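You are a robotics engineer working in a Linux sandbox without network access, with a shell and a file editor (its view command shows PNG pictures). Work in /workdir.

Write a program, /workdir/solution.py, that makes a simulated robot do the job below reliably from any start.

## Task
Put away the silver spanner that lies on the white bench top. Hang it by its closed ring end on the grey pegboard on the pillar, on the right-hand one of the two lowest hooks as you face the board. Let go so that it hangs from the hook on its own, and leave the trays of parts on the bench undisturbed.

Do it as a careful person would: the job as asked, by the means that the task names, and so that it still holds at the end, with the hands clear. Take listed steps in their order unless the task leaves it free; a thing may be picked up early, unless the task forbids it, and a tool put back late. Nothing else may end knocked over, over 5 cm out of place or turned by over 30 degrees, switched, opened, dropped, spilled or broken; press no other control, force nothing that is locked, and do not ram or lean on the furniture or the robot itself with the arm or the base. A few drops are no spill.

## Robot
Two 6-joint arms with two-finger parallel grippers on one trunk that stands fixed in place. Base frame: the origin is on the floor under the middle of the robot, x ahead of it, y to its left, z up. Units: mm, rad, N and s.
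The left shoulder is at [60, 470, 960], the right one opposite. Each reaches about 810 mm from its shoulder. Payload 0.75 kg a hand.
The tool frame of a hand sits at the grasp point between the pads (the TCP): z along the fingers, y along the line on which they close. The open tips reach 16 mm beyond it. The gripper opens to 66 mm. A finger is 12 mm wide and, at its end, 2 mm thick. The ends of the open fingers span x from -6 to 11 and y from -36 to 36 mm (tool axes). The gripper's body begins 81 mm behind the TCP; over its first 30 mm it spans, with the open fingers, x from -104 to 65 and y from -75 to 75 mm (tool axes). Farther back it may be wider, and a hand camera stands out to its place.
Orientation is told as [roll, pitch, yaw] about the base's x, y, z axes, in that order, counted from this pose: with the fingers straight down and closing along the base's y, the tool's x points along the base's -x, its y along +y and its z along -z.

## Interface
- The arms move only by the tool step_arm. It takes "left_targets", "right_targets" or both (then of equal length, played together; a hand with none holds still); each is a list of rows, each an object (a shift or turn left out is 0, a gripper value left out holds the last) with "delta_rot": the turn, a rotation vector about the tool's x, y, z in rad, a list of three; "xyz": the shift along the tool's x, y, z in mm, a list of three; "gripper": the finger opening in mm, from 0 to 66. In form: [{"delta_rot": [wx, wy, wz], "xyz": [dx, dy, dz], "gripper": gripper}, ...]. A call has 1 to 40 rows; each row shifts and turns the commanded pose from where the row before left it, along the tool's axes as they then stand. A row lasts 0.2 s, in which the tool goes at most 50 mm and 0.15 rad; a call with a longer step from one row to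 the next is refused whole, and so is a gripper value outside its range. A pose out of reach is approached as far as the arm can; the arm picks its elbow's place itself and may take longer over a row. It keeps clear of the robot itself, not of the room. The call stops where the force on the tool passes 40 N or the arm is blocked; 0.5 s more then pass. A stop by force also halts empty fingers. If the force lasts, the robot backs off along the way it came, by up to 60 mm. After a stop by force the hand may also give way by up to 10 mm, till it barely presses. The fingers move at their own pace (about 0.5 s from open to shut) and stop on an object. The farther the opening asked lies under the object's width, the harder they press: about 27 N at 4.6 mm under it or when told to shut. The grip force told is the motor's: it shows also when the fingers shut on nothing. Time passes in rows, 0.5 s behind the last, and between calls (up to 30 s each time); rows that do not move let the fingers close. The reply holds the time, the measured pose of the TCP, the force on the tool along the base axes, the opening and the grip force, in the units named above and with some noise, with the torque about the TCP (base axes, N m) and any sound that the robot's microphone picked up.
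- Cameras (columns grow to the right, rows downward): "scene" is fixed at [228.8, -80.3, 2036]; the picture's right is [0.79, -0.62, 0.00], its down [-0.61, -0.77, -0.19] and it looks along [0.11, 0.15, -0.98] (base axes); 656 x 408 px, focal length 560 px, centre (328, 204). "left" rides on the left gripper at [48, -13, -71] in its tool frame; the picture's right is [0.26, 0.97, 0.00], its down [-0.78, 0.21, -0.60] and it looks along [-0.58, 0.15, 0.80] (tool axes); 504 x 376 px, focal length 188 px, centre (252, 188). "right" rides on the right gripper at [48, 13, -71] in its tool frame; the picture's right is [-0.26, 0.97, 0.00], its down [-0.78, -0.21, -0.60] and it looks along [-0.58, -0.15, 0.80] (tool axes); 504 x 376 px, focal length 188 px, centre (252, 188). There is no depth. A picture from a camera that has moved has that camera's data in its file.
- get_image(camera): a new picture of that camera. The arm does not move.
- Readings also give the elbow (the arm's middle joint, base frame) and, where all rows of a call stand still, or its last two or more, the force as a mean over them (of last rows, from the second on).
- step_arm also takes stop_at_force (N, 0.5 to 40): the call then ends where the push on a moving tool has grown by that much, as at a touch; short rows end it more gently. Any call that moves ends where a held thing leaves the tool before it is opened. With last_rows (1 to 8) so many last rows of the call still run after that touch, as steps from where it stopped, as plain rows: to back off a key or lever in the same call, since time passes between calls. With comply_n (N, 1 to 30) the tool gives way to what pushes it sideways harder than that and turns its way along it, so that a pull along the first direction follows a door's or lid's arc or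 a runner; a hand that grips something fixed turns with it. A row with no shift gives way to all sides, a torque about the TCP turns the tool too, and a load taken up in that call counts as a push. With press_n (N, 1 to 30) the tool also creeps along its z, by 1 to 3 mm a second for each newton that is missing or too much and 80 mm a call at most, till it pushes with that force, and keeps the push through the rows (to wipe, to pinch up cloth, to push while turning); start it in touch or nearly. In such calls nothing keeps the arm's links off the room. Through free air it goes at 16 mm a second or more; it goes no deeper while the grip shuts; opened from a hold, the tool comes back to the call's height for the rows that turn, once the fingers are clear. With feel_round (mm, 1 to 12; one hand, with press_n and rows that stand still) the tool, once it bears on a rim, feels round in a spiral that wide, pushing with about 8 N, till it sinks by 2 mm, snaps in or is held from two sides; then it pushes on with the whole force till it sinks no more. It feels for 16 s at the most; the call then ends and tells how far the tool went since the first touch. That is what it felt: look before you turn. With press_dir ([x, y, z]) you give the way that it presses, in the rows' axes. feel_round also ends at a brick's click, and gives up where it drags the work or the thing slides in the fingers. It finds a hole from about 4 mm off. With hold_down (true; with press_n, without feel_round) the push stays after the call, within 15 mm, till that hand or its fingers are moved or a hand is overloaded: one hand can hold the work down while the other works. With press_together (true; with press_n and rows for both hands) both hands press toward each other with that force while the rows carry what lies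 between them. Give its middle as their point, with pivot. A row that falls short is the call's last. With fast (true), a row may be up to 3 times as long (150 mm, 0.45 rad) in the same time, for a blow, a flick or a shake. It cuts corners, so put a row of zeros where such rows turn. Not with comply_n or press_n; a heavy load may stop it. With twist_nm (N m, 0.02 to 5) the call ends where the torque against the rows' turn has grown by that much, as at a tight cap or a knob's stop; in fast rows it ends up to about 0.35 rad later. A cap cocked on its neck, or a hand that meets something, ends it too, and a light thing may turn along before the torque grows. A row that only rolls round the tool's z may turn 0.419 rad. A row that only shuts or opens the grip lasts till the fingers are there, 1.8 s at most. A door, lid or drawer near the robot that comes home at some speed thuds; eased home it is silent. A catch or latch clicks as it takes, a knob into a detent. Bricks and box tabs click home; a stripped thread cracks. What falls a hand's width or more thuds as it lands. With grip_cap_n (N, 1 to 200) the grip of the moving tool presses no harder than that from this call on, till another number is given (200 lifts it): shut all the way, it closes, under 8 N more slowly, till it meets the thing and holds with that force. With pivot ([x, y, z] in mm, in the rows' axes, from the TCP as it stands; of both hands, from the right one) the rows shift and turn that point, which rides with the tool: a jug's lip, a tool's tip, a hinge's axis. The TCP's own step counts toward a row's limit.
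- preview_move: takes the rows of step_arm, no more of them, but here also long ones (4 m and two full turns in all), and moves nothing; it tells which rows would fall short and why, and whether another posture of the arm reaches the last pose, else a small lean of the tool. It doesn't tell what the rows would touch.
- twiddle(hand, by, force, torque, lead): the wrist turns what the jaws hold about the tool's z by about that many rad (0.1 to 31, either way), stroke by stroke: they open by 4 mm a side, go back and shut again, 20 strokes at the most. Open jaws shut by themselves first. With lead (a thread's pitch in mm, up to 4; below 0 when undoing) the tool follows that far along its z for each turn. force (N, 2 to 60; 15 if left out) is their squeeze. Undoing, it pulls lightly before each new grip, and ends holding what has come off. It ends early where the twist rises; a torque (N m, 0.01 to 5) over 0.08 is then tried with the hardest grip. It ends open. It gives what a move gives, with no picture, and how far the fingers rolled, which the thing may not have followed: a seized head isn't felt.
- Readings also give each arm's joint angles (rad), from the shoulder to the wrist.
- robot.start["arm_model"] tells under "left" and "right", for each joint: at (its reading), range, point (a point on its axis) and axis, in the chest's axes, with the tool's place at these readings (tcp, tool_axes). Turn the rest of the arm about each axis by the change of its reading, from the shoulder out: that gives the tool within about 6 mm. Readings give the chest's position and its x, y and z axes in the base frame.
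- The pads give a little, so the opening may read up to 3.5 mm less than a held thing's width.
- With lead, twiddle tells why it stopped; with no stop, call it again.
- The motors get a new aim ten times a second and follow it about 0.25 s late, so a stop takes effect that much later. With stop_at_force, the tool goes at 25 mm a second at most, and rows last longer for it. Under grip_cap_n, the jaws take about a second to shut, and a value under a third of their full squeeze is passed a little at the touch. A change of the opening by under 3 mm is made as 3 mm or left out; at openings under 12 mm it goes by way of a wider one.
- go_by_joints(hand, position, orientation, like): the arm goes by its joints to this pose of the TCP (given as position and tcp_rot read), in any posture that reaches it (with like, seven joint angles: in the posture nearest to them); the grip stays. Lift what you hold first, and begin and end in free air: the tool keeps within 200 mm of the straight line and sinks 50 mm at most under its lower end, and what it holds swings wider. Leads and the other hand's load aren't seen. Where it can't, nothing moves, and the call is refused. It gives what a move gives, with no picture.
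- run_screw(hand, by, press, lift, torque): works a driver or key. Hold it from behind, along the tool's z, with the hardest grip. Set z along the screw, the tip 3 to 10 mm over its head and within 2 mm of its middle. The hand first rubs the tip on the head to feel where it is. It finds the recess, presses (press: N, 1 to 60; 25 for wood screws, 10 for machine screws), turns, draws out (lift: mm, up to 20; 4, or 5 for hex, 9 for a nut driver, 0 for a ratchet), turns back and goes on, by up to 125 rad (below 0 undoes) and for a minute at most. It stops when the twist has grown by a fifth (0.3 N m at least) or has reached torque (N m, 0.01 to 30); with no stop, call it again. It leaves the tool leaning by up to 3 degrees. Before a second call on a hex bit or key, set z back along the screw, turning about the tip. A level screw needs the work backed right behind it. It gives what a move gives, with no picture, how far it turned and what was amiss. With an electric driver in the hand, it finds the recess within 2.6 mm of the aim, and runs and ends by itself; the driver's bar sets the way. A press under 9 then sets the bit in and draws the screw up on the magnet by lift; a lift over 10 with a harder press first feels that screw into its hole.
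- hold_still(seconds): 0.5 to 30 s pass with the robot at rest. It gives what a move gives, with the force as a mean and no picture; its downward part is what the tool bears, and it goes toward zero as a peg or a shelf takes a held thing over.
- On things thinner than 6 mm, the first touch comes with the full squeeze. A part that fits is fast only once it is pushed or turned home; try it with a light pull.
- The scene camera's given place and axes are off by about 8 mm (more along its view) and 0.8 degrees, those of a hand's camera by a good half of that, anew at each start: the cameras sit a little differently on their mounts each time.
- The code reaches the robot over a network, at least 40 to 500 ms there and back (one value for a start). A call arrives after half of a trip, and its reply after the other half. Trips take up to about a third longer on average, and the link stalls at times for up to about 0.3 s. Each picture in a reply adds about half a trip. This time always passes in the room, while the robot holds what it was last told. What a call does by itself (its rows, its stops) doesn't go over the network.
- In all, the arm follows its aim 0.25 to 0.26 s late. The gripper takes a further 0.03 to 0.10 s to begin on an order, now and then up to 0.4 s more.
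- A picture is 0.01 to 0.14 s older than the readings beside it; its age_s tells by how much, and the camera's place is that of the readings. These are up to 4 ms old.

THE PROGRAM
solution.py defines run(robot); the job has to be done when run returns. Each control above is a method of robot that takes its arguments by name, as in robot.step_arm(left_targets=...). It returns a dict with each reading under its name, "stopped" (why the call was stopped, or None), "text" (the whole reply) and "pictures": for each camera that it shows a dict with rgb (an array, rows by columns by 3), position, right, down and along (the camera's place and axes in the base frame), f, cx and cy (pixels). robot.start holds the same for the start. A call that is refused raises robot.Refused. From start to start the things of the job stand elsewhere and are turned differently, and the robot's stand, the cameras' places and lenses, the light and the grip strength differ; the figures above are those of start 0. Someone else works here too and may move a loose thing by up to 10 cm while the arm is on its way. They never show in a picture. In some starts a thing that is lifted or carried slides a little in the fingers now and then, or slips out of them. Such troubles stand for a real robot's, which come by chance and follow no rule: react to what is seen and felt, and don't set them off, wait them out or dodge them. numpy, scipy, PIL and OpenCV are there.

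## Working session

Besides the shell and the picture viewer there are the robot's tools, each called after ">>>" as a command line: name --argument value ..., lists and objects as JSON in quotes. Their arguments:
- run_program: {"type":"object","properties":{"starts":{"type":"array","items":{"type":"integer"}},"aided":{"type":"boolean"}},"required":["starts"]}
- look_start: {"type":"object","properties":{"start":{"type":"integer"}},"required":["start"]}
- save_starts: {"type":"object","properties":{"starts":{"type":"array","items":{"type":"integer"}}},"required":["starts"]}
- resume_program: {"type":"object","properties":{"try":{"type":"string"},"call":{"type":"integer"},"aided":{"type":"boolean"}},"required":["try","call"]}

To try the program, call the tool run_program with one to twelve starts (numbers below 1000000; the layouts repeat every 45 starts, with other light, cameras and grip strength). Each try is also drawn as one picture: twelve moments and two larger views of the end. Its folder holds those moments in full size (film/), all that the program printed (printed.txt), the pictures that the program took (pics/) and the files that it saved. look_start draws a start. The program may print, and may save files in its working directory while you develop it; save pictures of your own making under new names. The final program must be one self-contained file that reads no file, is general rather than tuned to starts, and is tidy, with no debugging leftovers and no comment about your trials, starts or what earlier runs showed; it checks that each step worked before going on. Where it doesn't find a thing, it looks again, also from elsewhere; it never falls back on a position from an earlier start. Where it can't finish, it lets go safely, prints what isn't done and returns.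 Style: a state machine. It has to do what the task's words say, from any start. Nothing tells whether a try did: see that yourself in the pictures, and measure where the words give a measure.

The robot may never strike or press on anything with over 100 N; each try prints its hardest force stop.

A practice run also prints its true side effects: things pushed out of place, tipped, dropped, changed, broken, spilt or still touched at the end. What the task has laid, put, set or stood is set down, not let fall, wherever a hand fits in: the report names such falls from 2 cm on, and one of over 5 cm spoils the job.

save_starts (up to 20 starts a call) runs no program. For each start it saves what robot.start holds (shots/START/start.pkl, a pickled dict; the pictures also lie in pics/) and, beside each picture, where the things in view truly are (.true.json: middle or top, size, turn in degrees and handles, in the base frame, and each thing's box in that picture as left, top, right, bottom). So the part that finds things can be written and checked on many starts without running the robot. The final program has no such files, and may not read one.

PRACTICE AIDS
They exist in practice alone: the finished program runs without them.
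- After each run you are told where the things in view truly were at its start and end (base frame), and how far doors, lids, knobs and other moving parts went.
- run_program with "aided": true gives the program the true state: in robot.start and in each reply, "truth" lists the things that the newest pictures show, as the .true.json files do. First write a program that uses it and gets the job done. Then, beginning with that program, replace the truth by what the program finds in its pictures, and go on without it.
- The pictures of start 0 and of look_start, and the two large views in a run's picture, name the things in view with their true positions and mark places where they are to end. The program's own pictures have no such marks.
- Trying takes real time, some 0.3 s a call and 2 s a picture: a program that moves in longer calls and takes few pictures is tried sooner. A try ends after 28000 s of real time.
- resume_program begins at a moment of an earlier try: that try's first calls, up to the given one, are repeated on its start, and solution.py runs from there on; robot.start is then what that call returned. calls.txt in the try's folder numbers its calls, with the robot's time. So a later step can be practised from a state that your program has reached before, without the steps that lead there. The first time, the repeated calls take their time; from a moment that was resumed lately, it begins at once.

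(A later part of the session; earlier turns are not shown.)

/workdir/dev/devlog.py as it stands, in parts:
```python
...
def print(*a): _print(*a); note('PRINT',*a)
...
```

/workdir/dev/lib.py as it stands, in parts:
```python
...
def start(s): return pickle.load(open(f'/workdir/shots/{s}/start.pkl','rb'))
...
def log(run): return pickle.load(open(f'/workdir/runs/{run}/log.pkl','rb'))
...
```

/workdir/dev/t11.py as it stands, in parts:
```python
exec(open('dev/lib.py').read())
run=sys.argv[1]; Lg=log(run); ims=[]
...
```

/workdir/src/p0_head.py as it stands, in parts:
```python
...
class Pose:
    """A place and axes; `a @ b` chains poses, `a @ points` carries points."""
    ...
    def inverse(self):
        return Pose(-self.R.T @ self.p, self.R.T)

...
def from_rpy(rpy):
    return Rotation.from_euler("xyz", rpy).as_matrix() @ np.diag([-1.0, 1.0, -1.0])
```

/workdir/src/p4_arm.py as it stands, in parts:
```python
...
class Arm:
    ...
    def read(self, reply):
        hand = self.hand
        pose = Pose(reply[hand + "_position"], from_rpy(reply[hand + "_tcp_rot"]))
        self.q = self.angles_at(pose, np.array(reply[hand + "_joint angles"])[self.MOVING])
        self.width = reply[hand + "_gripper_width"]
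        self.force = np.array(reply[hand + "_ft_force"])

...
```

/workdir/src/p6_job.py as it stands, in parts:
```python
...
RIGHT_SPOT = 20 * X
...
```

```bash
cd /workdir && ls runs/014_start5/pics | head -12; ls runs/014_start5/pics | wc -l; awk '$2>130 && $2<146' runs/014_start5/calls.txt;  awk '/== pick_up/{f=1} f' runs/014_start29/log.txt | grep -v "find_lying" | cut -c1-200 | awk '/grip right 0 1/{g=1} g' | grep -v "mv r [1-3] " | head -90
```

```text
000_left.json
000_left.png
000_right.json
000_right.png
000_scene.json
000_scene.png
005_right.json
005_right.png
008_right.json
008_right.png
010_right.json
010_right.png
168
50 131.0 s step_arm
51 132.5 s step_arm
52 134.1 s step_arm
53 135.2 s step_arm
54 135.5 s get_image
55 137.2 s step_arm
56 139.4 s step_arm
57 141.2 s step_arm
58 142.5 s step_arm
59 143.9 s step_arm
60 145.6 s step_arm
[172]    grip right 0 13.3
[174]   mv r 6 [ 598. -253.  850.] err [ 0.  -0.6 -5. ] [-0.2  0.5 -0.3] q [ 0.3   0.78  1.15  0.3   1.02 -1.05] lag [ 1. 47. -2. -9. 10.  8.] F [-3. -1. -9.] w 13.3
[176]   mv r 7 [ 569. -265.  915.] err [1.6 2.3 6. ] [ 0.4 -1.   0.3] q [ 0.3   0.57  1.26  0.29  1.1  -1.03] lag [  6.  38. -10.  -6.   3.   3.] F [22.  8. -2.] w 13.3
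[176] == hand_over
[178]    grip left 48 48.0
[181]   mv l 14 [ 113.   74. 1198.] err [ 0.3 -1.1 -2.3] [ 0.3 -0.1 -0.1] q [ 1.64 -0.48  2.26 -2.12  0.47 -1.02] lag [ 4. 29. -1. -9. 11.  1.] F [ -0. -13.   3.] w 48.0
[184]   mv r 54 [ 139.    2. 1140.] err [ 406.5 -222.6 -205. ] [  -5.2 -129.8   73.4] q [ 0.35  0.53  1.3   0.4   1.09 -0.88] lag [0. 0. 0. 0. 0. 0.] F [5. 1. 1.] w 0.0
[184] PRINT Trouble in hand_over: the right arm stopped: stopped in row 10 (right hand): the held thing left the tool; the commanded pose is now the measured one.
[184] == recover
[185]    grip left 48.0 48.0
[187]    grip right 0 0.0
[188]    grip right 48 48.0
[188] == find_spanner
[192]   mv l 18 [ 250.  260. 1130.] err [-1.6  0.7  0.7] [0.1 0.4 0.8] q [ 1.53 -0.49  2.16 -1.14  1.48 -1.49] lag [12. 35.  6. -7. 12. 13.] F [-1.  1. -9.] w 48.0
[194]    grip right 66 65.9
[202]   mv r 36 [ 563. -289.  964.] err [-1.4 -0.6  6. ] [ 0.5 -0.8 -0. ] q [0.24 0.49 1.23 0.33 1.24 1.99] lag [ 3. 19. 12.  1. -6. -4.] F [ 5.  2. -4.] w 65.9
[202] look 16 right find_spanner [531.0, -240.0, 802.0] 49.0 0
[202] == pick_up
[202]    plan_touch 0.15 [ 0.47  0.64  1.21  0.02  1.22 -0.44]
[205]    grip right 48 48.0
[213]   mv r 34 [ 534. -229.  886.] err [3.8 0.1 6.4] [ 0.5 -0.9  0.1] q [ 0.46  0.64  1.2   0.03  1.22 -0.45] lag [ -4. -11.   2.   3.   4.   5.] F [-14.  -8.  -1.] w 48.0
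[213] look 17 right pick_up [531.0, -240.0, 802.0] 49.0 0
[213]    follow_lying [ 528.4 -242.8  817.7] 49 [0.64 0.74 0.   0.55]
[216]   mv r 8 [ 545. -224.  853.] err [-1.2 -0.9 -0.1] [-0.3  0.1  0.1] q [ 0.47  0.73  1.18  0.02  1.17 -0.45] lag [ -2. -13.   7.  -2.   5.   5.] F [-19.  -9.   1.] w 48.0
[216] look 18 right pick_up [531.0, -240.0, 802.0] 49.0 0
[216]    follow_lying [ 529.4 -242.3  815.5] 49 [0.62 0.67 0.   0.58]
[218]   mv r 6 [ 546. -223.  836.] err [-0.3  1.3  0.4] [ 0.2  0.  -0.2] q [ 0.47  0.75  1.18  0.03  1.14 -0.44] lag [  3. -14.  -7.  -3.   4.  -2.] F [6. 2. 6.] w 48.0
[227] look 19 right pick_up [531.0, -240.0, 802.0] 49.0 0
[227]    follow_lying [ 531.9 -240.8  811.5] 49 [0.65 0.7  0.   0.6 ]
[228]    grip right 0 13.3
[230]   mv r 6 [ 548. -223.  847.] err [-1.9 -0.2 -7.9] [-0.3  0.9  0.1] q [ 0.47  0.75  1.17  0.02  1.15 -0.44] lag [-0. 32.  4. -2. -2. -7.] F [-0.  0. -9.] w 13.3
[232]   mv r 7 [ 523. -235.  909.] err [-0.2  0.4  3.1] [ 0.3 -0.2 -0.2] q [ 0.47  0.58  1.24  0.02  1.26 -0.43] lag [-1. 25. -6.  1. -2. -4.] F [20. 12. -3.] w 13.3
[232] == hand_over
[234]    grip left 48 48.0
[238]   mv l 18 [  89.   78. 1199.] err [-1.  -4.7 -5.6] [ 0.6 -0.2  0.3] q [ 1.78 -0.44  2.01 -1.07  0.69 -0.57] lag [  9.  20.   5. -22.  19.  19.] F [ 2.  7. -2.] w 48.0
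[244]   mv r 32 [265.  33. 965.] err [ 77.5 -25.9 -19.1] [ -7.9   6.8 -13.2] q [ 1.05  0.3   1.88 -0.34  0.02 -0.68] lag [-125.   80. -137.  -48.  267.  156.] F [ 7. 15. -5.] w 13.3
[250]   mv r 26 [  66.  -10. 1166.] err [100.6  46.3   6.5] [ -7.5   6.7 -13.6] q [ 1.35 -0.02  2.05 -0.1  -0.67 -1.44] lag [-143.  116. -235.  120.  294.   14.] F [ 4. 13. -2.] w 13.3
[253]   mv r 6 [ 181.  -27. 1220.] err [99.2 25.9 -4.4] [ -7.7   6.4 -13.2] q [ 1.16 -0.09  1.93  0.14 -0.39 -1.66] lag [-123.  165. -246.  249.  261. -176.] F [ 5. 15.  0.] w 13.3
[253] PRINT Trouble in hand_over: the right arm does not get to its posture.
[253] == recover
[254]    grip left 48.0 48.0
[255]    grip right 0 13.3
[255] == hand_over
[257]    grip left 48 48.0
[259]   mv l 8 [ 113.   74. 1198.] err [ 2.7 -1.2  0.3] [ 0.5 -0.2 -0.2] q [ 1.85 -0.35  2.03 -1.51  0.94 -0.57] lag [-4. 20. -8. -5. -2.  2.] F [ 2. -1.  6.] w 48.0
[264]   mv r 21 [ 123.  -13. 1155.] err [94.7 30.9 -1.8] [ -7.9   7.3 -13.3] q [ 1.01  0.09  1.98 -0.9  -0.99 -1.21] lag [-100.   50. -155.   30.  242.  167.] F [-0.  4.  6.] w 13.3
[267]   mv r 7 [ 123.  -13. 1155.] err [94.7 32.3  2. ] [ -7.8   6.4 -13.3] q [ 1.01  0.09  1.97 -0.91 -0.98 -1.21] lag [-106.   89. -168.   18.  250.  177.] F [ 9. 14. -1.] w 13.3
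[270]   mv r 8 [ 123.  -13. 1155.] err [95.1 32.1  0.6] [ -7.4   6.4 -13.3] q [ 1.01  0.1   1.97 -0.91 -0.99 -1.22] lag [-107.   93. -165.   25.  242.  165.] F [ 9. 14. -2.] w 12.1
[270] PRINT Trouble in hand_over: the right arm does not get to its posture.
[270] == recover
[271]    grip left 48.0 48.0
[272]    grip right 0 12.1
[272] == hand_over
[274]    grip left 48 48.0
[276]   mv l 8 [  89.   78. 1129.] err [ 0.6 -0.4 -2.9] [0.1 0.4 0.3] q [ 1.78 -0.43  2.23 -1.36  0.59 -0.2 ] lag [  7.  45.  -4. -25.  13.  17.] F [ -5. -12.   4.] w 48.0
[280]   mv r 13 [  99.   19. 1007.] err [83.4 18.8 -0.9] [ -7.6   7.3 -13.4] q [ 1.22  0.23  2.17 -0.45 -0.8  -0.97] lag [-101.  -21. -119.   72.  269.  132.] F [4. 4. 3.] w 12.1
[283]   mv r 12 [  66.  -10. 1096.] err [92.  37.   8.1] [ -7.6   6.6 -13.6] q [ 1.37  0.08  2.2  -0.06 -0.91 -1.49] lag [-124.   34. -179.  133.  319.   28.] F [ 5. 15. -4.] w 12.1
[286]   mv r 7 [  66.  -10. 1096.] err [92.  38.5  9.1] [ -7.5   6.2 -13.4] q [ 1.37  0.08  2.19 -0.07 -0.91 -1.49] lag [-126.   38. -186.  135.  318.   26.] F [ 4. 15. -4.] w 12.1
[286] PRINT Trouble in hand_over: the right arm does not get to its posture.
[286] == recover
[287]    grip left 48.0 48.0
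[288]    grip right 0 12.1
[291]   mv l 9 [  61.  148. 1151.] err [-0.   1.1 -0.3] [0.5 0.  0. ] q [ 2.04 -0.66  2.29 -1.22  0.88 -0.33] lag [ -3.  43.  -7. -11.   3.   8.] F [ -2. -12.   4.] w 48.0
[291] == hand_over
[292]    grip left 48 48.0
[295]   mv l 8 [  89.   79. 1198.] err [-0.5  0.8 -1.2] [-0.  -0.4 -0.1] q [ 1.75 -0.51  2.17 -1.48  0.5  -0.68] lag [ 10.  19.  12. -16.  16.  17.] F [-1. 11. -7.] w 48.0
[298]   mv r 13 [  70.   -6. 1155.] err [98.5 44.6  5. ] [ -7.4   6.3 -13.3] q [ 1.35 -0.01  2.06 -0.11 -0.63 -1.96] lag [-142.  116. -232.  121.  289.   13.] F [ 5. 15.  0.] w 12.1
[301]   mv r 8 [  70.   -6. 1155.] err [99.4 45.5  5.4] [ -7.7   6.2 -13.5] q [ 1.35 -0.01  2.05 -0.11 -0.62 -1.97] lag [-143.  118. -237.  120.  297.   11.] F [ 4. 15.  0.] w 12.1
[304]   mv r 8 [  70.   -6. 1155.] err [99.1 43.2  6.4] [ -7.7   6.2 -13.5] q [ 1.35 -0.02  2.06 -0.11 -0.62 -1.96] lag [-143.  109. -231.  120.  300.   12.] F [ 4. 15.  1.] w 12.1
[304] PRINT Trouble in hand_over: the right arm does not get to its posture.
[304] == recover
[305]    grip left 48.0 48.0
[306]    grip right 0 12.1
[309]   mv l 9 [  63.  153. 1210.] err [0.  0.6 1. ] [-0.3 -0.1 -0.1] q [ 2.02 -0.74  2.26 -1.38  0.78 -0.8 ] lag [ -2.  39.  -3. -23.   2.  22.] F [ -2. -11.   7.] w 48.0
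[309] == hand_over
[310]    grip left 48 48.0
[313]   mv l 8 [ 139.   78. 1199.] err [-1.1 -0.6  3.3] [-0.7 -0.4 -0.4] q [ 1.56 -0.48  2.02 -0.86  0.49 -0.83] lag [ 11.  15.  12. -32.   4.  25.] F [-2. 11. -9.] w 48.0
[316]   mv r 12 [ 116.  -10. 1166.] err [99.6 33.6  1.1] [ -7.3   6.5 -13.7] q [ 1.19  0.    2.05 -0.33 -0.72 -1.23] lag [-116.  107. -204.   94.  286.   38.] F [ 6. 14.  0.] w 12.1
[318]   mv r 4 [ 173.   13. 1167.] err [101.2  20.8  -4.2] [ -7.4   6.3 -13.6] q [ 1.13  0.06  1.93 -0.27 -0.55 -1.25] lag [-120.  116. -209.  103.  292.    8.] F [ 6. 13.  1.] w 12.1
[322]   mv r 11 [ 171.   28. 1052.] err [ 87.2   6.5 -14.3] [ -8.3   7.4 -13. ] q [ 1.12  0.16  2.05 -0.5  -0.51 -0.8 ] lag [-111.   30. -144.   16.  276.  134.] F [1. 6. 4.] w 12.1
[322] PRINT Trouble in hand_over: the right arm does not get to its posture.
[322] == recover
[323]    grip left 48.0 48.0
[324]    grip right 0 12.1
[324] == hand_over
[326]    grip left 48 48.0
[331]   mv l 20 [ 140.   78. 1199.] err [-3.1 -1.7  3. ] [-0.5 -0.3 -0.3] q [ 1.27 -0.32  1.65  0.24  0.99 -0.36] lag [ 22.  15.   6. -37.  -7.  17.] F [ -4.  10. -12.] w 48.0
[337]   mv r 26 [ 140.  -18. 1189.] err [99.5 30.9  0.6] [ -7.3   7.  -13.3] q [ 1.17 -0.01  2.04 -0.19 -0.76  0.25] lag [-122.  108. -207.  110.  292.   -0.] F [ 7. 14.  0.] w 12.1
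[340]   mv r 8 [ 140.  -18. 1189.] err [96.9 32.7  1.1] [ -7.7   6.5 -13.5] q [ 1.18 -0.01  2.04 -0.18 -0.75  0.23] lag [-113.  107. -211.  129.  304.  -10.] F [ 7. 14.  0.] w 12.1
[342]   mv r 8 [ 140.  -18. 1189.] err [97.5 31.6 -0.8] [ -7.7   7.  -13.3] q [ 1.18 -0.01  2.04 -0.19 -0.76  0.24] lag [-117.  107. -205.  124.  298.   -6.] F [ 7. 14.  0.] w 11.7
```

View /workdir/runs/014_start29/film.png

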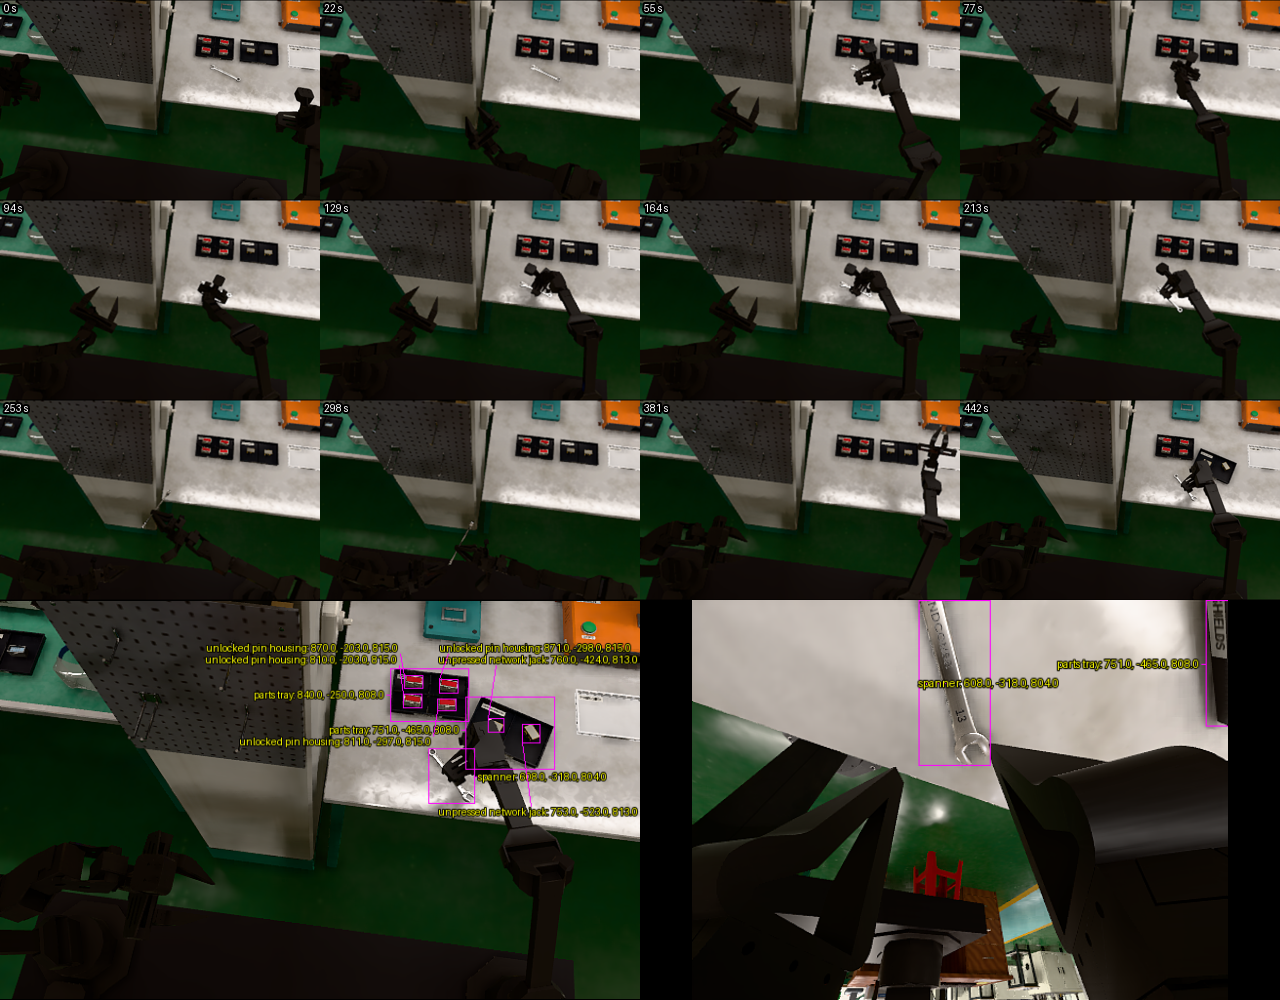

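```bash
cd /workdir && awk '$2>236 && $2<255' runs/014_start29/calls.txt; cat > solution.py <<'E'
def run(robot):
    print(robot.start["text"]); print(robot.start["stopped"], list(robot.start))
E
```

```text
105 238.4 s step_arm
106 243.9 s step_arm
107 250.3 s step_arm
108 252.7 s step_arm
109 253.9 s step_arm
```

>>> resume_program --try "014_start29" --call 106 --aided true

```text
start 29: the program ran to its end; ended at 244 s after 0 calls; force stops 0; side effects: spanner is still touched; picture: runs/015_start29/film.png
truly, at the start (base frame, mm): spanner middle [691.0, -314.0, 804.0], turned 68.0 degrees; bottom right pegboard hook top [429.0, 141.0, 1227.0], turned -90.0 degrees
truly, at the end (base frame, mm): spanner middle [356.0, 2.0, 919.0], turned 130.0 degrees; bottom right pegboard hook top [429.0, 141.0, 1227.0], turned -90.0 degrees
truly, parts that move: machine fan switch turns from 0 (shut) to 90 (open) degrees: -0 at the start, -0 to -0 on the way, -0 at the end; arbor press ram slides from 0 (shut) to 86 (open) mm: -0 at the start, -0 to -0 on the way, -0 at the end
t: 243.9
left_position: [87.2, 73.3, 1198.9]
left_tcp_rot: [1.265, 0.159, -2.785]
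left_ft_force: [1.2, 4.8, -0.8]
left_ft_torque: [0.18, 0.08, 0.18]
left_gripper_width: 48.0
left_grip_force: 0.0
left_joint angles: [1.785, -0.438, 0.0, 2.005, -1.075, 0.682, -0.565]
left_elbow: [76.0, 542.0, 1256.7]
right_position: [337.4, 7.5, 939.4]
right_tcp_rot: [-0.866, -0.428, 2.271]
right_ft_force: [8.0, 15.9, -5.8]
right_ft_torque: [-0.42, 0.2, -0.14]
right_gripper_width: 13.3
right_grip_force: 33.2
right_joint angles: [1.047, 0.298, 0.0, 1.883, -0.346, 0.021, -0.682]
right_elbow: [132.9, -344.2, 1228.9]
right hand out of reach, approached as far as the arm can: row 24 (row 24: the arm can't take that pose from this posture; short by 11.0 mm and 0.035 rad)
right joints allow a turn about the tool's z of: [4.712, -4.363]
chest position: [0.2, -0.2, 960.0]
chest axes: [[1.0, 0.0, 0.0], [0.0, 1.0, 0.0], [0.0, 0.0, 1.0]]
None ['stopped', 'text', 't', 'left_position', 'left_tcp_rot', 'left_ft_force', 'left_ft_torque', 'left_gripper_width', 'left_grip_force', 'left_joint angles', 'left_elbow', 'right_position', 'right_tcp_rot', 'right_ft_force', 'right_ft_torque', 'right_gripper_width', 'right_grip_force', 'right_joint angles', 'right_elbow', 'right hand out of reach, approached as far as the arm can', "right joints allow a turn about the tool's z of", 'chest position', 'chest axes', 'truth', 'pictures', 'arm_model']
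```

```bash
cd /workdir && cat > solution.py <<'E'
import numpy as np
def show(robot,tag):
    r=robot.get_image(camera="right"); sp=[t for t in r['truth'] if t['name']=='spanner']
    p=r['pictures']['right']
    print(tag,np.round(p['position'],1),sp and {k:sp[0][k] for k in sp[0] if k not in('name','box')})
def run(robot):
    print(robot.start['right_grip_force'],robot.start['right_gripper_width'])
    for i in range(6):
        show(robot,i)
        r=robot.hold_still(seconds=3); print(r['t'],r['right_gripper_width'],r['right_grip_force'],r['stopped'])
E
```

```text
(no output)
```

>>> resume_program --try "014_start5" --call 56 --aided true

```text
start 5: the program ran to its end; ended at 164 s after 12 calls; force stops 0; side effects: none; picture: runs/016_start5/film.png
truly, at the start (base frame, mm): spanner middle [655.0, -222.0, 804.0], turned 85.0 degrees; bottom right pegboard hook top [379.0, 141.0, 1227.0], turned -90.0 degrees
truly, at the end (base frame, mm): spanner middle [548.0, -211.0, 804.0], turned 81.0 degrees; bottom right pegboard hook top [379.0, 141.0, 1227.0], turned -90.0 degrees; unlocked pin housing middle [760.0, -203.0, 815.0], turned -94.0 degrees; unlocked pin housing middle [761.0, -297.0, 815.0], turned -87.0 degrees; parts tray middle [790.0, -250.0, 808.0], turned -90.0 degrees; unlocked pin housing middle [820.0, -203.0, 815.0], turned -90.0 degrees; unlocked pin housing middle [821.0, -298.0, 815.0], turned -94.0 degrees; unpressed network jack middle [790.0, -443.0, 813.0], turned -94.0 degrees; parts tray middle [790.0, -490.0, 808.0], turned -90.0 degrees; machine fan switch middle [632.0, -10.0, 1255.0], turned to -0.0 degrees (shut 0.0, open 90.0); unpressed network jack middle [791.0, -537.0, 813.0],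 turned -87.0 degrees
truly, parts that move: machine fan switch turns from 0 (shut) to 90 (open) degrees: -0 at the start, -0 to -0 on the way, -0 at the end; arbor press ram slides from 0 (shut) to 86 (open) mm: -0 at the start, -0 to -0 on the way, -0 at the end
20.1 13.3
0 [ 525.8 -259.6  894.5] {'centre': [546.0, -211.0, 821.0], 'size': [174.0, 30.0, 9.0], 'yaw': 80.0, 'tilt': 1, 'foot_top_z': [815.0, 827.0], 'handles': [[546.0, -210.0, 821.0]]}
143.5 0.0 15.5 None
1 [ 526.2 -259.1  898.7] {'centre': [548.0, -211.0, 804.0], 'size': [174.0, 30.0, 9.0], 'yaw': 81.0, 'tilt': 1, 'foot_top_z': [798.0, 809.0], 'handles': [[549.0, -210.0, 804.0]]}
147.6 0.0 15.6 None
2 [ 526.7 -258.6  900.2] {'centre': [548.0, -211.0, 804.0], 'size': [174.0, 30.0, 9.0], 'yaw': 81.0, 'tilt': 1, 'foot_top_z': [798.0, 809.0], 'handles': [[549.0, -210.0, 804.0]]}
151.6 0.0 16.6 None
3 [ 526.7 -258.6  901.3] {'centre': [548.0, -211.0, 804.0], 'size': [174.0, 30.0, 9.0], 'yaw': 81.0, 'tilt': 1, 'foot_top_z': [798.0, 809.0], 'handles': [[549.0, -210.0, 804.0]]}
155.7 0.0 15.8 None
4 [ 526.8 -258.4  902.6] {'centre': [548.0, -211.0, 804.0], 'size': [174.0, 30.0, 9.0], 'yaw': 81.0, 'tilt': 1, 'foot_top_z': [798.0, 809.0], 'handles': [[549.0, -210.0, 804.0]]}
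159.8 0.0 16.0 None
5 [ 527.1 -258.1  903.5] {'centre': [548.0, -211.0, 804.0], 'size': [174.0, 30.0, 9.0], 'yaw': 81.0, 'tilt': 1, 'foot_top_z': [798.0, 809.0], 'handles': [[549.0, -210.0, 804.0]]}
163.9 0.0 15.8 None
```

```bash
cd /workdir && ls runs/016_start5/pics/*.png | tail -8; python3 - <<'E'
import cv2,glob,numpy as np
f=sorted(glob.glob('runs/016_start5/pics/*right.png'))
f0=sorted(glob.glob('runs/014_start5/pics/*right.png'))
print(f,[x for x in f0 if '05' in x.split('/')[-1][:2]])
ims=[cv2.imread(x) for x in (f[-6],f[-5])]
ims=[cv2.resize((255*(i/255.)**.6).astype(np.uint8)[60:260,150:350],None,fx=4,fy=4,interpolation=cv2.INTER_CUBIC) for i in ims]
cv2.imwrite('v/m.png',np.hstack(ims))
E
```

```text
runs/016_start5/pics/074_right.png
runs/016_start5/pics/077_right.png
runs/016_start5/pics/080_right.png
runs/016_start5/pics/082_right.png
runs/016_start5/pics/085_right.png
runs/016_start5/pics/087_right.png
['runs/016_start5/pics/074_right.png', 'runs/016_start5/pics/077_right.png', 'runs/016_start5/pics/080_right.png', 'runs/016_start5/pics/082_right.png', 'runs/016_start5/pics/085_right.png', 'runs/016_start5/pics/087_right.png'] ['runs/014_start5/pics/052_right.png', 'runs/014_start5/pics/056_right.png', 'runs/014_start5/pics/059_right.png']
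```

View /workdir/v/m.png

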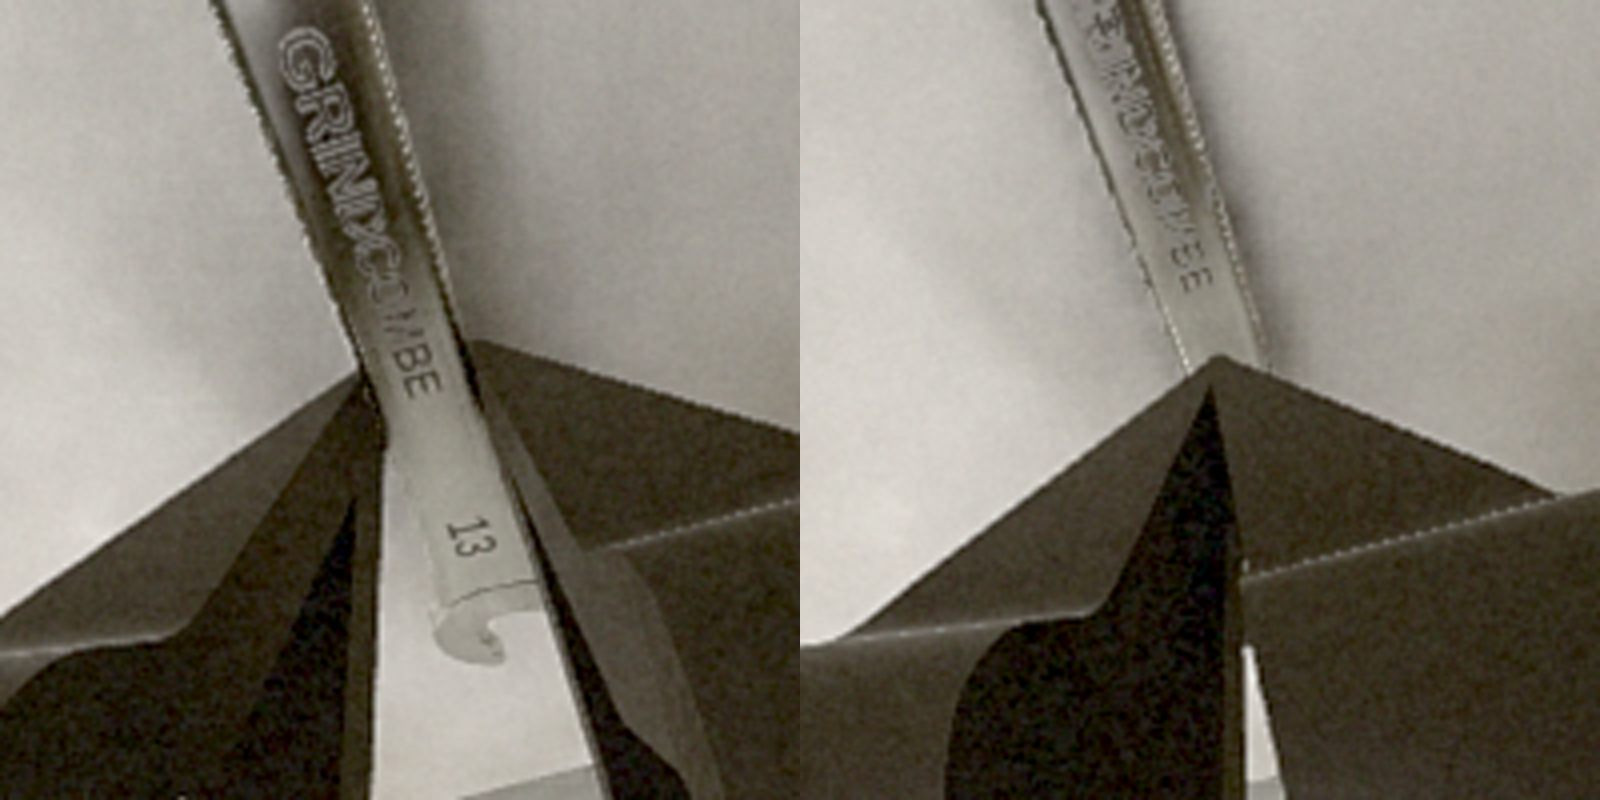

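```bash
cd /workdir && cat > dev/ex5.py <<'E'
def run(robot):
    np.set_printoptions(suppress=True,precision=1)
    S={'r':robot.hold_still(seconds=.5)}
    R=from_rpy(S['r']['right_tcp_rot'])
    def go(v,n=1,**k):
        g={'gripper':k.pop('g')} if 'g' in k else {}
        S['r']=r=robot.step_arm(right_targets=[dict(xyz=(R.T@np.array(v,float)/n).tolist(),**g)]*n+[{}],**k); return r
    def st(tag):
        r=S['r']; return f"{tag}: z {r['right_position'][2]} w {r['right_gripper_width']} gf {r['right_grip_force']} Fz {r['right_ft_force'][2]}"
    def show():
        r=robot.get_image(camera="right"); sp=[t for t in r['truth'] if t['name']=='spanner'][0]
        return f"{sp['centre'][2]-r['pictures']['right']['position'][2]:.1f}/{sp['tilt']}"
    print('lean',np.degrees(np.arcsin(R[2,:2])),st('begin'),show())
    if PRE: go([0,0,0],g=PRE)
    if PRESS: go([0,0,-PRESS],3); print(st('pressed'),show())
    go([0,0,0],3,g=GRIP,**({'grip_cap_n':CAP} if CAP else {})); print(st('shut'),show())
    go([0,0,PRESS+45],10); print(st('lifted'),show())
    out=[]
    for i in range(10):
        r=robot.hold_still(seconds=4); out.append(f"{r['t']:.0f}:{r['right_gripper_width']}:{show()}")
        if r['right_gripper_width']<3: break
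    print(*out)
E
cat > dev/ex5.sh <<'E'
cd /workdir; (cat src/p0_head.py; echo "PRE,PRESS,GRIP,CAP=$1,$2,$3,$4"; cat dev/ex5.py) > solution.py
E
chmod +x dev/ex5.sh; dev/ex5.sh 0 10 0 0
```

```text
(no output)
```

>>> resume_program --try "014_start5" --call 54 --aided true

```text
start 5: the program ran to its end; ended at 150 s after 10 calls; force stops 0; side effects: none; picture: runs/017_start5/film.png
truly, at the start (base frame, mm): spanner middle [655.0, -222.0, 804.0], turned 85.0 degrees; bottom right pegboard hook top [379.0, 141.0, 1227.0], turned -90.0 degrees
truly, at the end (base frame, mm): spanner middle [540.0, -212.0, 804.0], turned 77.0 degrees; bottom right pegboard hook top [379.0, 141.0, 1227.0], turned -90.0 degrees; unlocked pin housing middle [760.0, -203.0, 815.0], turned -94.0 degrees; unlocked pin housing middle [761.0, -297.0, 815.0], turned -87.0 degrees; parts tray middle [790.0, -250.0, 808.0], turned -90.0 degrees; unlocked pin housing middle [820.0, -203.0, 815.0], turned -90.0 degrees; unlocked pin housing middle [821.0, -298.0, 815.0], turned -94.0 degrees; unpressed network jack middle [790.0, -443.0, 813.0], turned -94.0 degrees; parts tray middle [790.0, -490.0, 808.0], turned -90.0 degrees; unpressed network jack middle [791.0, -537.0, 813.0], turned -87.0 degrees; machine fan switch middle [632.0, -10.0, 1255.0], turned to -0.0 degrees (shut 0.0, open 90.0)
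truly, parts that move: machine fan switch turns from 0 (shut) to 90 (open) degrees: -0 at the start, -0 to -0 on the way, -0 at the end; arbor press ram slides from 0 (shut) to 86 (open) mm: -0 at the start, -0 to -0 on the way, -0 at the end
lean [-17.4   1.9] begin: z 822.7 w 47.5 gf 0.0 Fz 3.4 -72.2/1
pressed: z 822.2 w 46.4 gf 0.1 Fz 14.6 -71.8/1
shut: z 822.0 w 13.3 gf 19.5 Fz 12.5 -70.6/1
lifted: z 842.7 w 0.0 gf 14.8 Fz 0.2 -94.5/1
150:0.0:-94.3/1
```

```bash
cd /workdir && dev/ex5.sh 0 0 0 8
```

```text
(no output)
```

>>> resume_program --try "014_start5" --call 54 --aided true

```text
start 5: the program ran to its end; ended at 195 s after 26 calls; force stops 0; side effects: spanner is still touched; picture: runs/018_start5/film.png
truly, at the start (base frame, mm): spanner middle [655.0, -222.0, 804.0], turned 85.0 degrees; bottom right pegboard hook top [379.0, 141.0, 1227.0], turned -90.0 degrees
truly, at the end (base frame, mm): spanner middle [544.0, -212.0, 834.0], turned 79.0 degrees; bottom right pegboard hook top [379.0, 141.0, 1227.0], turned -90.0 degrees; unlocked pin housing middle [760.0, -203.0, 815.0], turned -94.0 degrees; unlocked pin housing middle [761.0, -297.0, 815.0], turned -87.0 degrees; parts tray middle [790.0, -250.0, 808.0], turned -90.0 degrees; unlocked pin housing middle [820.0, -203.0, 815.0], turned -90.0 degrees; unlocked pin housing middle [821.0, -298.0, 815.0], turned -94.0 degrees; unpressed network jack middle [790.0, -443.0, 813.0], turned -94.0 degrees; parts tray middle [790.0, -490.0, 808.0], turned -90.0 degrees; unpressed network jack middle [791.0, -537.0, 813.0], turned -87.0 degrees; machine fan switch middle [632.0, -10.0, 1255.0], turned to -0.0 degrees (shut 0.0, open 90.0)
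truly, parts that move: machine fan switch turns from 0 (shut) to 90 (open) degrees: -0 at the start, -0 to -0 on the way, -0 at the end
lean [-17.4   1.9] begin: z 822.6 w 47.5 gf 0.1 Fz 3.6 -72.3/1
shut: z 822.4 w 13.7 gf 7.6 Fz 0.9 -72.4/1
lifted: z 840.9 w 13.7 gf 7.4 Fz -9.8 -74.9/3
149:13.7:-74.5/2 154:13.7:-74.3/2 159:13.7:-74.6/2 164:13.7:-73.8/2 169:13.7:-74.2/2 174:13.7:-74.0/2 179:13.7:-73.5/2 184:13.7:-74.5/2 190:13.7:-74.0/1 195:13.7:-74.5/1
```

```bash
cd /workdir && cat > dev/grasps.py <<'E'
exec(open('dev/lib.py').read())
import re,os
for d in sorted(glob.glob('runs/*')):
    run=d[5:]
    if int(run[:3])<int(sys.argv[1]) or not os.path.exists(d+'/log.txt'): continue
    Lg=log(run); lines=open(d+'/log.txt').read().split('\n'); last=None; tag=''
    for i,l in enumerate(lines):
        if '== ' in l: tag=l.split()[-1]
        m=re.search(r'look (\d+) right',l)
        if m: last=Lg[int(m[1])]
        m=re.search(r'\[(\d+)\] +grip right 0 ([\d.]+)',l)
        if m and tag=='pick_up':
            R=last['tool'][1]; p=last['tool'][0]; t0=int(m[1]); end='?'
            for k in lines[i:]:
                if 'Trouble' in k and ('left the' in k or 'shut to' in k or 'lost' in k): end=f"SLIP {int(k[1:k.index(']')])-t0}s"; break
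                if 'grip right 40' in k: end=f"ok {int(k[1:k.index(']')])-t0}s"; break
            f=last.get('fits'); h=Pose(p,R).inverse()@Pose(f[-1][0],f[-1][1]) if f else None
            sp=last['sp']
            print(run,'lean %.0f roll %.1f'%tuple(np.degrees(np.arcsin(R[2,:2]))),'w',m[2],end,'spot',h and (h@RIGHT_SPOT).round(1),'along',h and (h.inverse()@[4.5,0,16]).round(1),'skew',h and round(np.degrees(np.arcsin(h.R[1,0]))),'ring ahead',h and h.R[0,0]<0, sp and sp['centre'][2])
E
python3 dev/grasps.py 9
```

```text
011_start0 lean -25 roll -0.2 w 13.6 ok 32s spot [ 5.4 -1.  19. ] along [19.5  1.   3. ] skew 0 ring ahead True 804.0
011_start11 lean -5 roll 0.0 w 13.1 SLIP 5s spot [ 7.2 -0.2  9.8] along [23.3  0.2 -5.9] skew 0 ring ahead True 804.0
011_start11 lean -5 roll 0.1 w 13.4 ok 32s spot [ 8.4 -2.6 13.8] along [24.1  2.6 -1.8] skew 0 ring ahead True 804.0
012_start13 lean -20 roll -2.2 w 13.2 ok 47s spot [ 9.9  1.1 10. ] along [27.  -1.8 -3.8] skew 5 ring ahead True 804.0
012_start14 lean -25 roll 2.1 w 13.3 SLIP 3s spot [ 7.4 -0.7 16.8] along [22.1  1.   2. ] skew -11 ring ahead True 804.0
012_start14 lean -20 roll 1.6 w 13.3 ok 33s spot [ 6.9  0.2 16.7] along [22.1  0.   1.5] skew -6 ring ahead True 804.0
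012_start2 lean -15 roll -2.1 w 13.3 ok 33s spot [ 7.7  2.3 12.1] along [24.1 -2.5 -2.8] skew 0 ring ahead True 804.0
012_start28 lean -20 roll -1.9 w 13.4 ok 37s spot [ 8.5 -0.7 14. ] along [24.5  0.2 -0.6] skew 6 ring ahead True 804.0
012_start6 lean -25 roll 1.9 w 13.3 ok 37s spot [ 8.1 -1.4 13.5] along [15.8 -1.8 -0.7] skew 6 ring ahead False 804.0
013_start13 lean -25 roll -1.9 w 13.2 ok 40s spot [ 9.7  0.7 11.8] along [26.4 -1.3 -1.5] skew 5 ring ahead True 804.0
013_start16 lean -11 roll -0.1 w 13.4 ok 40s spot [11.1  1.7 12.4] along [27.2 -1.7 -2.3] skew 0 ring ahead True 804.0
013_start2 lean -0 roll -0.5 w 13.3 ok 32s spot [2.9 3.5 9.9] along [18.5 -3.5 -6.1] skew -1 ring ahead True 804.0
014_start10 lean -0 roll 0.5 w 13.2 ok 32s spot [ 5.4 -2.5 11.9] along [19.1 -2.6 -4.1] skew 0 ring ahead False 804.0
014_start18 lean -5 roll -0.9 w 13.3 SLIP 16s spot [ 6.2  3.9 12.9] along [18.   4.  -2.8] skew 0 ring ahead False 804.0
014_start19 lean -41 roll -1.8 w 13.3 ok 40s spot [ 9.4 -0.3 12.9] along [25.7 -0.8  0.8] skew 12 ring ahead True 804.0
014_start26 lean -0 roll -0.3 w 13.1 ok 31s spot [6.2 2.1 9.9] along [21.7 -2.1 -6.1] skew 0 ring ahead True 804.0
014_start29 lean -21 roll -0.3 w 0.0 SLIP 0s spot [11.3  0.9 10.6] along [28.1 -1.6 -2.7] skew 5 ring ahead True 804.0
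014_start29 lean -20 roll -0.6 w 13.3 SLIP 12s spot [11.4  1.9  4.7] along [30.2 -2.9 -8.1] skew 5 ring ahead True 804.0
014_start29 lean -5 roll -0.4 w 13.3 ? spot [ 5.1 -0.6 10.3] along [21.1  0.5 -5.6] skew 0 ring ahead True 802.0
014_start4 lean -5 roll -0.1 w 13.5 ok 36s spot [ 6.4  0.9 12.2] along [17.8  0.9 -3.6] skew 0 ring ahead False 804.0
014_start5 lean -15 roll 0.0 w 13.3 SLIP 4s spot [ 2.5  0.4 13.1] along [18.8 -0.3 -3.3] skew 5 ring ahead True 804.0
014_start5 lean -36 roll -1.3 w 13.3 SLIP 4s spot [10.9 -0.6  3.5] along [32.1 -2.9 -6.4] skew 15 ring ahead True 804.0
014_start5 lean -25 roll -1.4 w 13.3 SLIP 5s spot [ 8.7 -2.3  5.5] along [28.5  1.3 -7.8] skew 5 ring ahead True 804.0
014_start5 lean -15 roll -0.1 w 13.3 SLIP 5s spot [ 4.6 -0.8 12.7] along [21.   0.7 -3.2] skew 0 ring ahead True 804.0
014_start5 lean -10 roll -0.4 w 13.7 SLIP 16s spot [ 8.3  1.1 11.3] along [24.6 -1.1 -4. ] skew 0 ring ahead True 804.0
```

```bash
cd /workdir && cat > solution.py <<'E'
import numpy as np
def run(robot):
    for i in range(12):
        r=robot.get_image(camera="right"); sp=[t for t in r['truth'] if t['name']=='spanner'][0]
        print(i,r.get('t'),np.round(r['pictures']['right']['position'],1),sp['centre'],sp['yaw'],sp['tilt'],sp['foot_top_z'])
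        if sp['centre'][2]<806: break
E
```

```text
(no output)
```

>>> resume_program --try "014_start5" --call 56 --aided true

```text
start 5: the program ran to its end; ended at 141 s after 3 calls; force stops 0; side effects: none; picture: runs/019_start5/film.png
truly, at the start (base frame, mm): spanner middle [655.0, -222.0, 804.0], turned 85.0 degrees; bottom right pegboard hook top [379.0, 141.0, 1227.0], turned -90.0 degrees
truly, at the end (base frame, mm): spanner middle [548.0, -211.0, 804.0], turned 81.0 degrees; bottom right pegboard hook top [379.0, 141.0, 1227.0], turned -90.0 degrees; unlocked pin housing middle [760.0, -203.0, 815.0], turned -94.0 degrees; unlocked pin housing middle [761.0, -297.0, 815.0], turned -87.0 degrees; parts tray middle [790.0, -250.0, 808.0], turned -90.0 degrees; unlocked pin housing middle [820.0, -203.0, 815.0], turned -90.0 degrees; unlocked pin housing middle [821.0, -298.0, 815.0], turned -94.0 degrees; unpressed network jack middle [790.0, -443.0, 813.0], turned -94.0 degrees; parts tray middle [790.0, -490.0, 808.0], turned -90.0 degrees; unpressed network jack middle [791.0, -537.0, 813.0], turned -87.0 degrees; machine fan switch middle [632.0, -10.0, 1255.0], turned to -0.0 degrees (shut 0.0, open 90.0)
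truly, parts that move: machine fan switch turns from 0 (shut) to 90 (open) degrees: -0 at the start, -0 to -0 on the way, -0 at the end
0 None [ 525.8 -259.6  894.5] [546.0, -211.0, 821.0] 80.0 1 [815.0, 827.0]
1 None [ 526.  -259.4  897. ] [548.0, -210.0, 807.0] 82.0 5 [798.0, 816.0]
2 None [ 526.1 -259.3  897.3] [548.0, -211.0, 804.0] 81.0 1 [798.0, 809.0]
```

```bash
cd /workdir && dev/ex5.sh 0 10 0 8
```

```text
(no output)
```

>>> resume_program --try "014_start5" --call 54 --aided true

```text
start 5: the program ran to its end; ended at 198 s after 28 calls; force stops 0; side effects: spanner is still touched; picture: runs/020_start5/film.png
truly, at the start (base frame, mm): spanner middle [655.0, -222.0, 804.0], turned 85.0 degrees; bottom right pegboard hook top [379.0, 141.0, 1227.0], turned -90.0 degrees
truly, at the end (base frame, mm): spanner middle [545.0, -211.0, 835.0], turned 79.0 degrees; bottom right pegboard hook top [379.0, 141.0, 1227.0], turned -90.0 degrees; unlocked pin housing middle [760.0, -203.0, 815.0], turned -94.0 degrees; unlocked pin housing middle [761.0, -297.0, 815.0], turned -87.0 degrees; parts tray middle [790.0, -250.0, 808.0], turned -90.0 degrees; unlocked pin housing middle [820.0, -203.0, 815.0], turned -90.0 degrees; unlocked pin housing middle [821.0, -298.0, 815.0], turned -94.0 degrees; unpressed network jack middle [790.0, -443.0, 813.0], turned -94.0 degrees; parts tray middle [790.0, -490.0, 808.0], turned -90.0 degrees; machine fan switch middle [632.0, -10.0, 1255.0], turned to -0.0 degrees (shut 0.0, open 90.0); unpressed network jack middle [791.0, -537.0, 813.0], turned -87.0 degrees
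truly, parts that move: machine fan switch turns from 0 (shut) to 90 (open) degrees: -0 at the start, -0 to -0 on the way, -0 at the end
lean [-17.4   1.9] begin: z 822.6 w 47.5 gf 0.1 Fz 3.6 -72.3/1
pressed: z 822.5 w 46.4 gf 0.1 Fz 13.4 -71.7/1
shut: z 822.0 w 13.7 gf 8.0 Fz 10.2 -70.3/1
lifted: z 841.1 w 13.7 gf 7.7 Fz -9.7 -73.7/3
151:13.7:-74.1/2 156:13.7:-73.9/2 162:13.7:-73.6/2 167:13.7:-73.7/2 172:13.7:-73.6/2 177:13.7:-73.6/2 182:13.7:-73.3/2 187:13.7:-73.2/2 192:13.7:-73.8/2 197:13.7:-73.3/2
```

```bash
cd /workdir && dev/ex5.sh 0 0 0 14
```

```text
(no output)
```

>>> resume_program --try "014_start5" --call 54 --aided true

```text
start 5: the program ran to its end; ended at 194 s after 26 calls; force stops 0; side effects: spanner is still touched; picture: runs/021_start5/film.png
truly, at the start (base frame, mm): spanner middle [655.0, -222.0, 804.0], turned 85.0 degrees; bottom right pegboard hook top [379.0, 141.0, 1227.0], turned -90.0 degrees
truly, at the end (base frame, mm): spanner middle [545.0, -211.0, 834.0], turned 79.0 degrees; bottom right pegboard hook top [379.0, 141.0, 1227.0], turned -90.0 degrees; unlocked pin housing middle [760.0, -203.0, 815.0], turned -94.0 degrees; unlocked pin housing middle [761.0, -297.0, 815.0], turned -87.0 degrees; parts tray middle [790.0, -250.0, 808.0], turned -90.0 degrees; unlocked pin housing middle [820.0, -203.0, 815.0], turned -90.0 degrees; unlocked pin housing middle [821.0, -298.0, 815.0], turned -94.0 degrees; unpressed network jack middle [790.0, -443.0, 813.0], turned -94.0 degrees; parts tray middle [790.0, -490.0, 808.0], turned -90.0 degrees; machine fan switch middle [632.0, -10.0, 1255.0], turned to -0.0 degrees (shut 0.0, open 90.0); unpressed network jack middle [791.0, -537.0,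 813.0], turned -87.0 degrees
truly, parts that move: machine fan switch turns from 0 (shut) to 90 (open) degrees: -0 at the start, -0 to -0 on the way, -0 at the end
lean [-17.4   1.9] begin: z 822.6 w 47.5 gf 0.1 Fz 3.6 -72.3/1
shut: z 822.4 w 13.7 gf 12.4 Fz 5.0 -72.3/1
lifted: z 840.7 w 13.7 gf 12.2 Fz -9.9 -75.4/2
148:13.7:-75.5/2 153:13.7:-75.5/2 158:13.7:-75.8/2 163:13.7:-75.2/2 168:13.7:-75.1/2 174:13.7:-74.9/2 179:13.7:-74.8/2 184:13.7:-75.6/2 189:13.7:-75.1/2 194:13.7:-74.8/2
```

```bash
cd /workdir && dev/ex5.sh 0 0 0 4
```

```text
(no output)
```

>>> resume_program --try "014_start5" --call 54 --aided true

```text
start 5: the program ran to its end; ended at 196 s after 26 calls; force stops 0; side effects: spanner is still touched; picture: runs/022_start5/film.png
truly, at the start (base frame, mm): spanner middle [655.0, -222.0, 804.0], turned 85.0 degrees; bottom right pegboard hook top [379.0, 141.0, 1227.0], turned -90.0 degrees
truly, at the end (base frame, mm): spanner middle [545.0, -210.0, 830.0], turned 78.0 degrees; bottom right pegboard hook top [379.0, 141.0, 1227.0], turned -90.0 degrees; unlocked pin housing middle [760.0, -203.0, 815.0], turned -94.0 degrees; unlocked pin housing middle [761.0, -297.0, 815.0], turned -87.0 degrees; parts tray middle [790.0, -250.0, 808.0], turned -90.0 degrees; unlocked pin housing middle [820.0, -203.0, 815.0], turned -90.0 degrees; unlocked pin housing middle [821.0, -298.0, 815.0], turned -94.0 degrees; unpressed network jack middle [790.0, -443.0, 813.0], turned -94.0 degrees; parts tray middle [790.0, -490.0, 808.0], turned -90.0 degrees; unpressed network jack middle [791.0, -537.0, 813.0], turned -87.0 degrees; machine fan switch middle [632.0, -10.0, 1255.0], turned to -0.0 degrees (shut 0.0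, open 90.0)
truly, parts that move: machine fan switch turns from 0 (shut) to 90 (open) degrees: -0 at the start, -0 to -0 on the way, -0 at the end
lean [-17.4   1.9] begin: z 822.6 w 47.5 gf 0.1 Fz 3.6 -72.3/1
shut: z 822.3 w 14.0 gf 1.9 Fz 4.8 -71.9/1
lifted: z 841.1 w 13.7 gf 3.7 Fz -9.4 -78.2/10
150:13.7:-78.6/11 155:13.7:-79.2/12 160:13.7:-78.6/13 165:13.7:-79.0/14 170:13.7:-79.8/14 175:13.7:-79.7/15 180:13.7:-79.8/15 185:13.7:-79.5/16 190:13.7:-79.8/17 195:13.7:-80.0/17
```

```bash
cd /workdir && sed -i 's/^    if PRE: go(\[0,0,0\],g=PRE)/    if PRE: go([0,0,8],2); go(unit(R[:,0]*[1,1,0])*PRE,4); go([0,0,-8],4); print(S["r"]["right_position"])/; s/range(10)/range(3)/; s/{sp\[.tilt.\]}"/{sp["tilt"]}"/' dev/ex5.py && sed -i "s/{sp\[\"tilt\"\]}/{sp['tilt']}/" dev/ex5.py && dev/ex5.sh 14 5 0 4
```

```text
(no output)
```

>>> resume_program --try "014_start5" --call 54 --aided true

```text
start 5: the program ran to its end; ended at 167 s after 17 calls; force stops 0; side effects: spanner is still touched; picture: runs/023_start5/film.png
truly, at the start (base frame, mm): spanner middle [655.0, -222.0, 804.0], turned 85.0 degrees; bottom right pegboard hook top [379.0, 141.0, 1227.0], turned -90.0 degrees
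truly, at the end (base frame, mm): spanner middle [542.0, -215.0, 830.0], turned 79.0 degrees; bottom right pegboard hook top [379.0, 141.0, 1227.0], turned -90.0 degrees; unlocked pin housing middle [760.0, -203.0, 815.0], turned -94.0 degrees; unlocked pin housing middle [761.0, -297.0, 815.0], turned -87.0 degrees; parts tray middle [790.0, -250.0, 808.0], turned -90.0 degrees; unlocked pin housing middle [820.0, -203.0, 815.0], turned -90.0 degrees; unlocked pin housing middle [821.0, -298.0, 815.0], turned -94.0 degrees; unpressed network jack middle [790.0, -443.0, 813.0], turned -94.0 degrees; parts tray middle [790.0, -490.0, 808.0], turned -90.0 degrees; unpressed network jack middle [791.0, -537.0, 813.0], turned -87.0 degrees; machine fan switch middle [632.0, -10.0, 1255.0], turned to -0.0 degrees (shut 0.0, open 90.0)
truly, parts that move: machine fan switch turns from 0 (shut) to 90 (open) degrees: -0 at the start, -0 to -0 on the way, -0 at the end
lean [-17.4   1.9] begin: z 822.6 w 47.5 gf 0.1 Fz 3.6 -72.3/1
[547.5, -200.7, 822.9]
pressed: z 822.8 w 46.8 gf 0.1 Fz 9.6 -71.8/1
shut: z 822.2 w 13.7 gf 2.6 Fz 6.8 -70.8/1
lifted: z 842.8 w 13.7 gf 4.0 Fz -9.5 -74.4/2
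157:13.7:-73.9/2 162:13.7:-73.6/1 167:13.7:-73.9/1
```

```bash
cd /workdir && dev/ex5.sh 26 5 0 4
```

```text
(no output)
```

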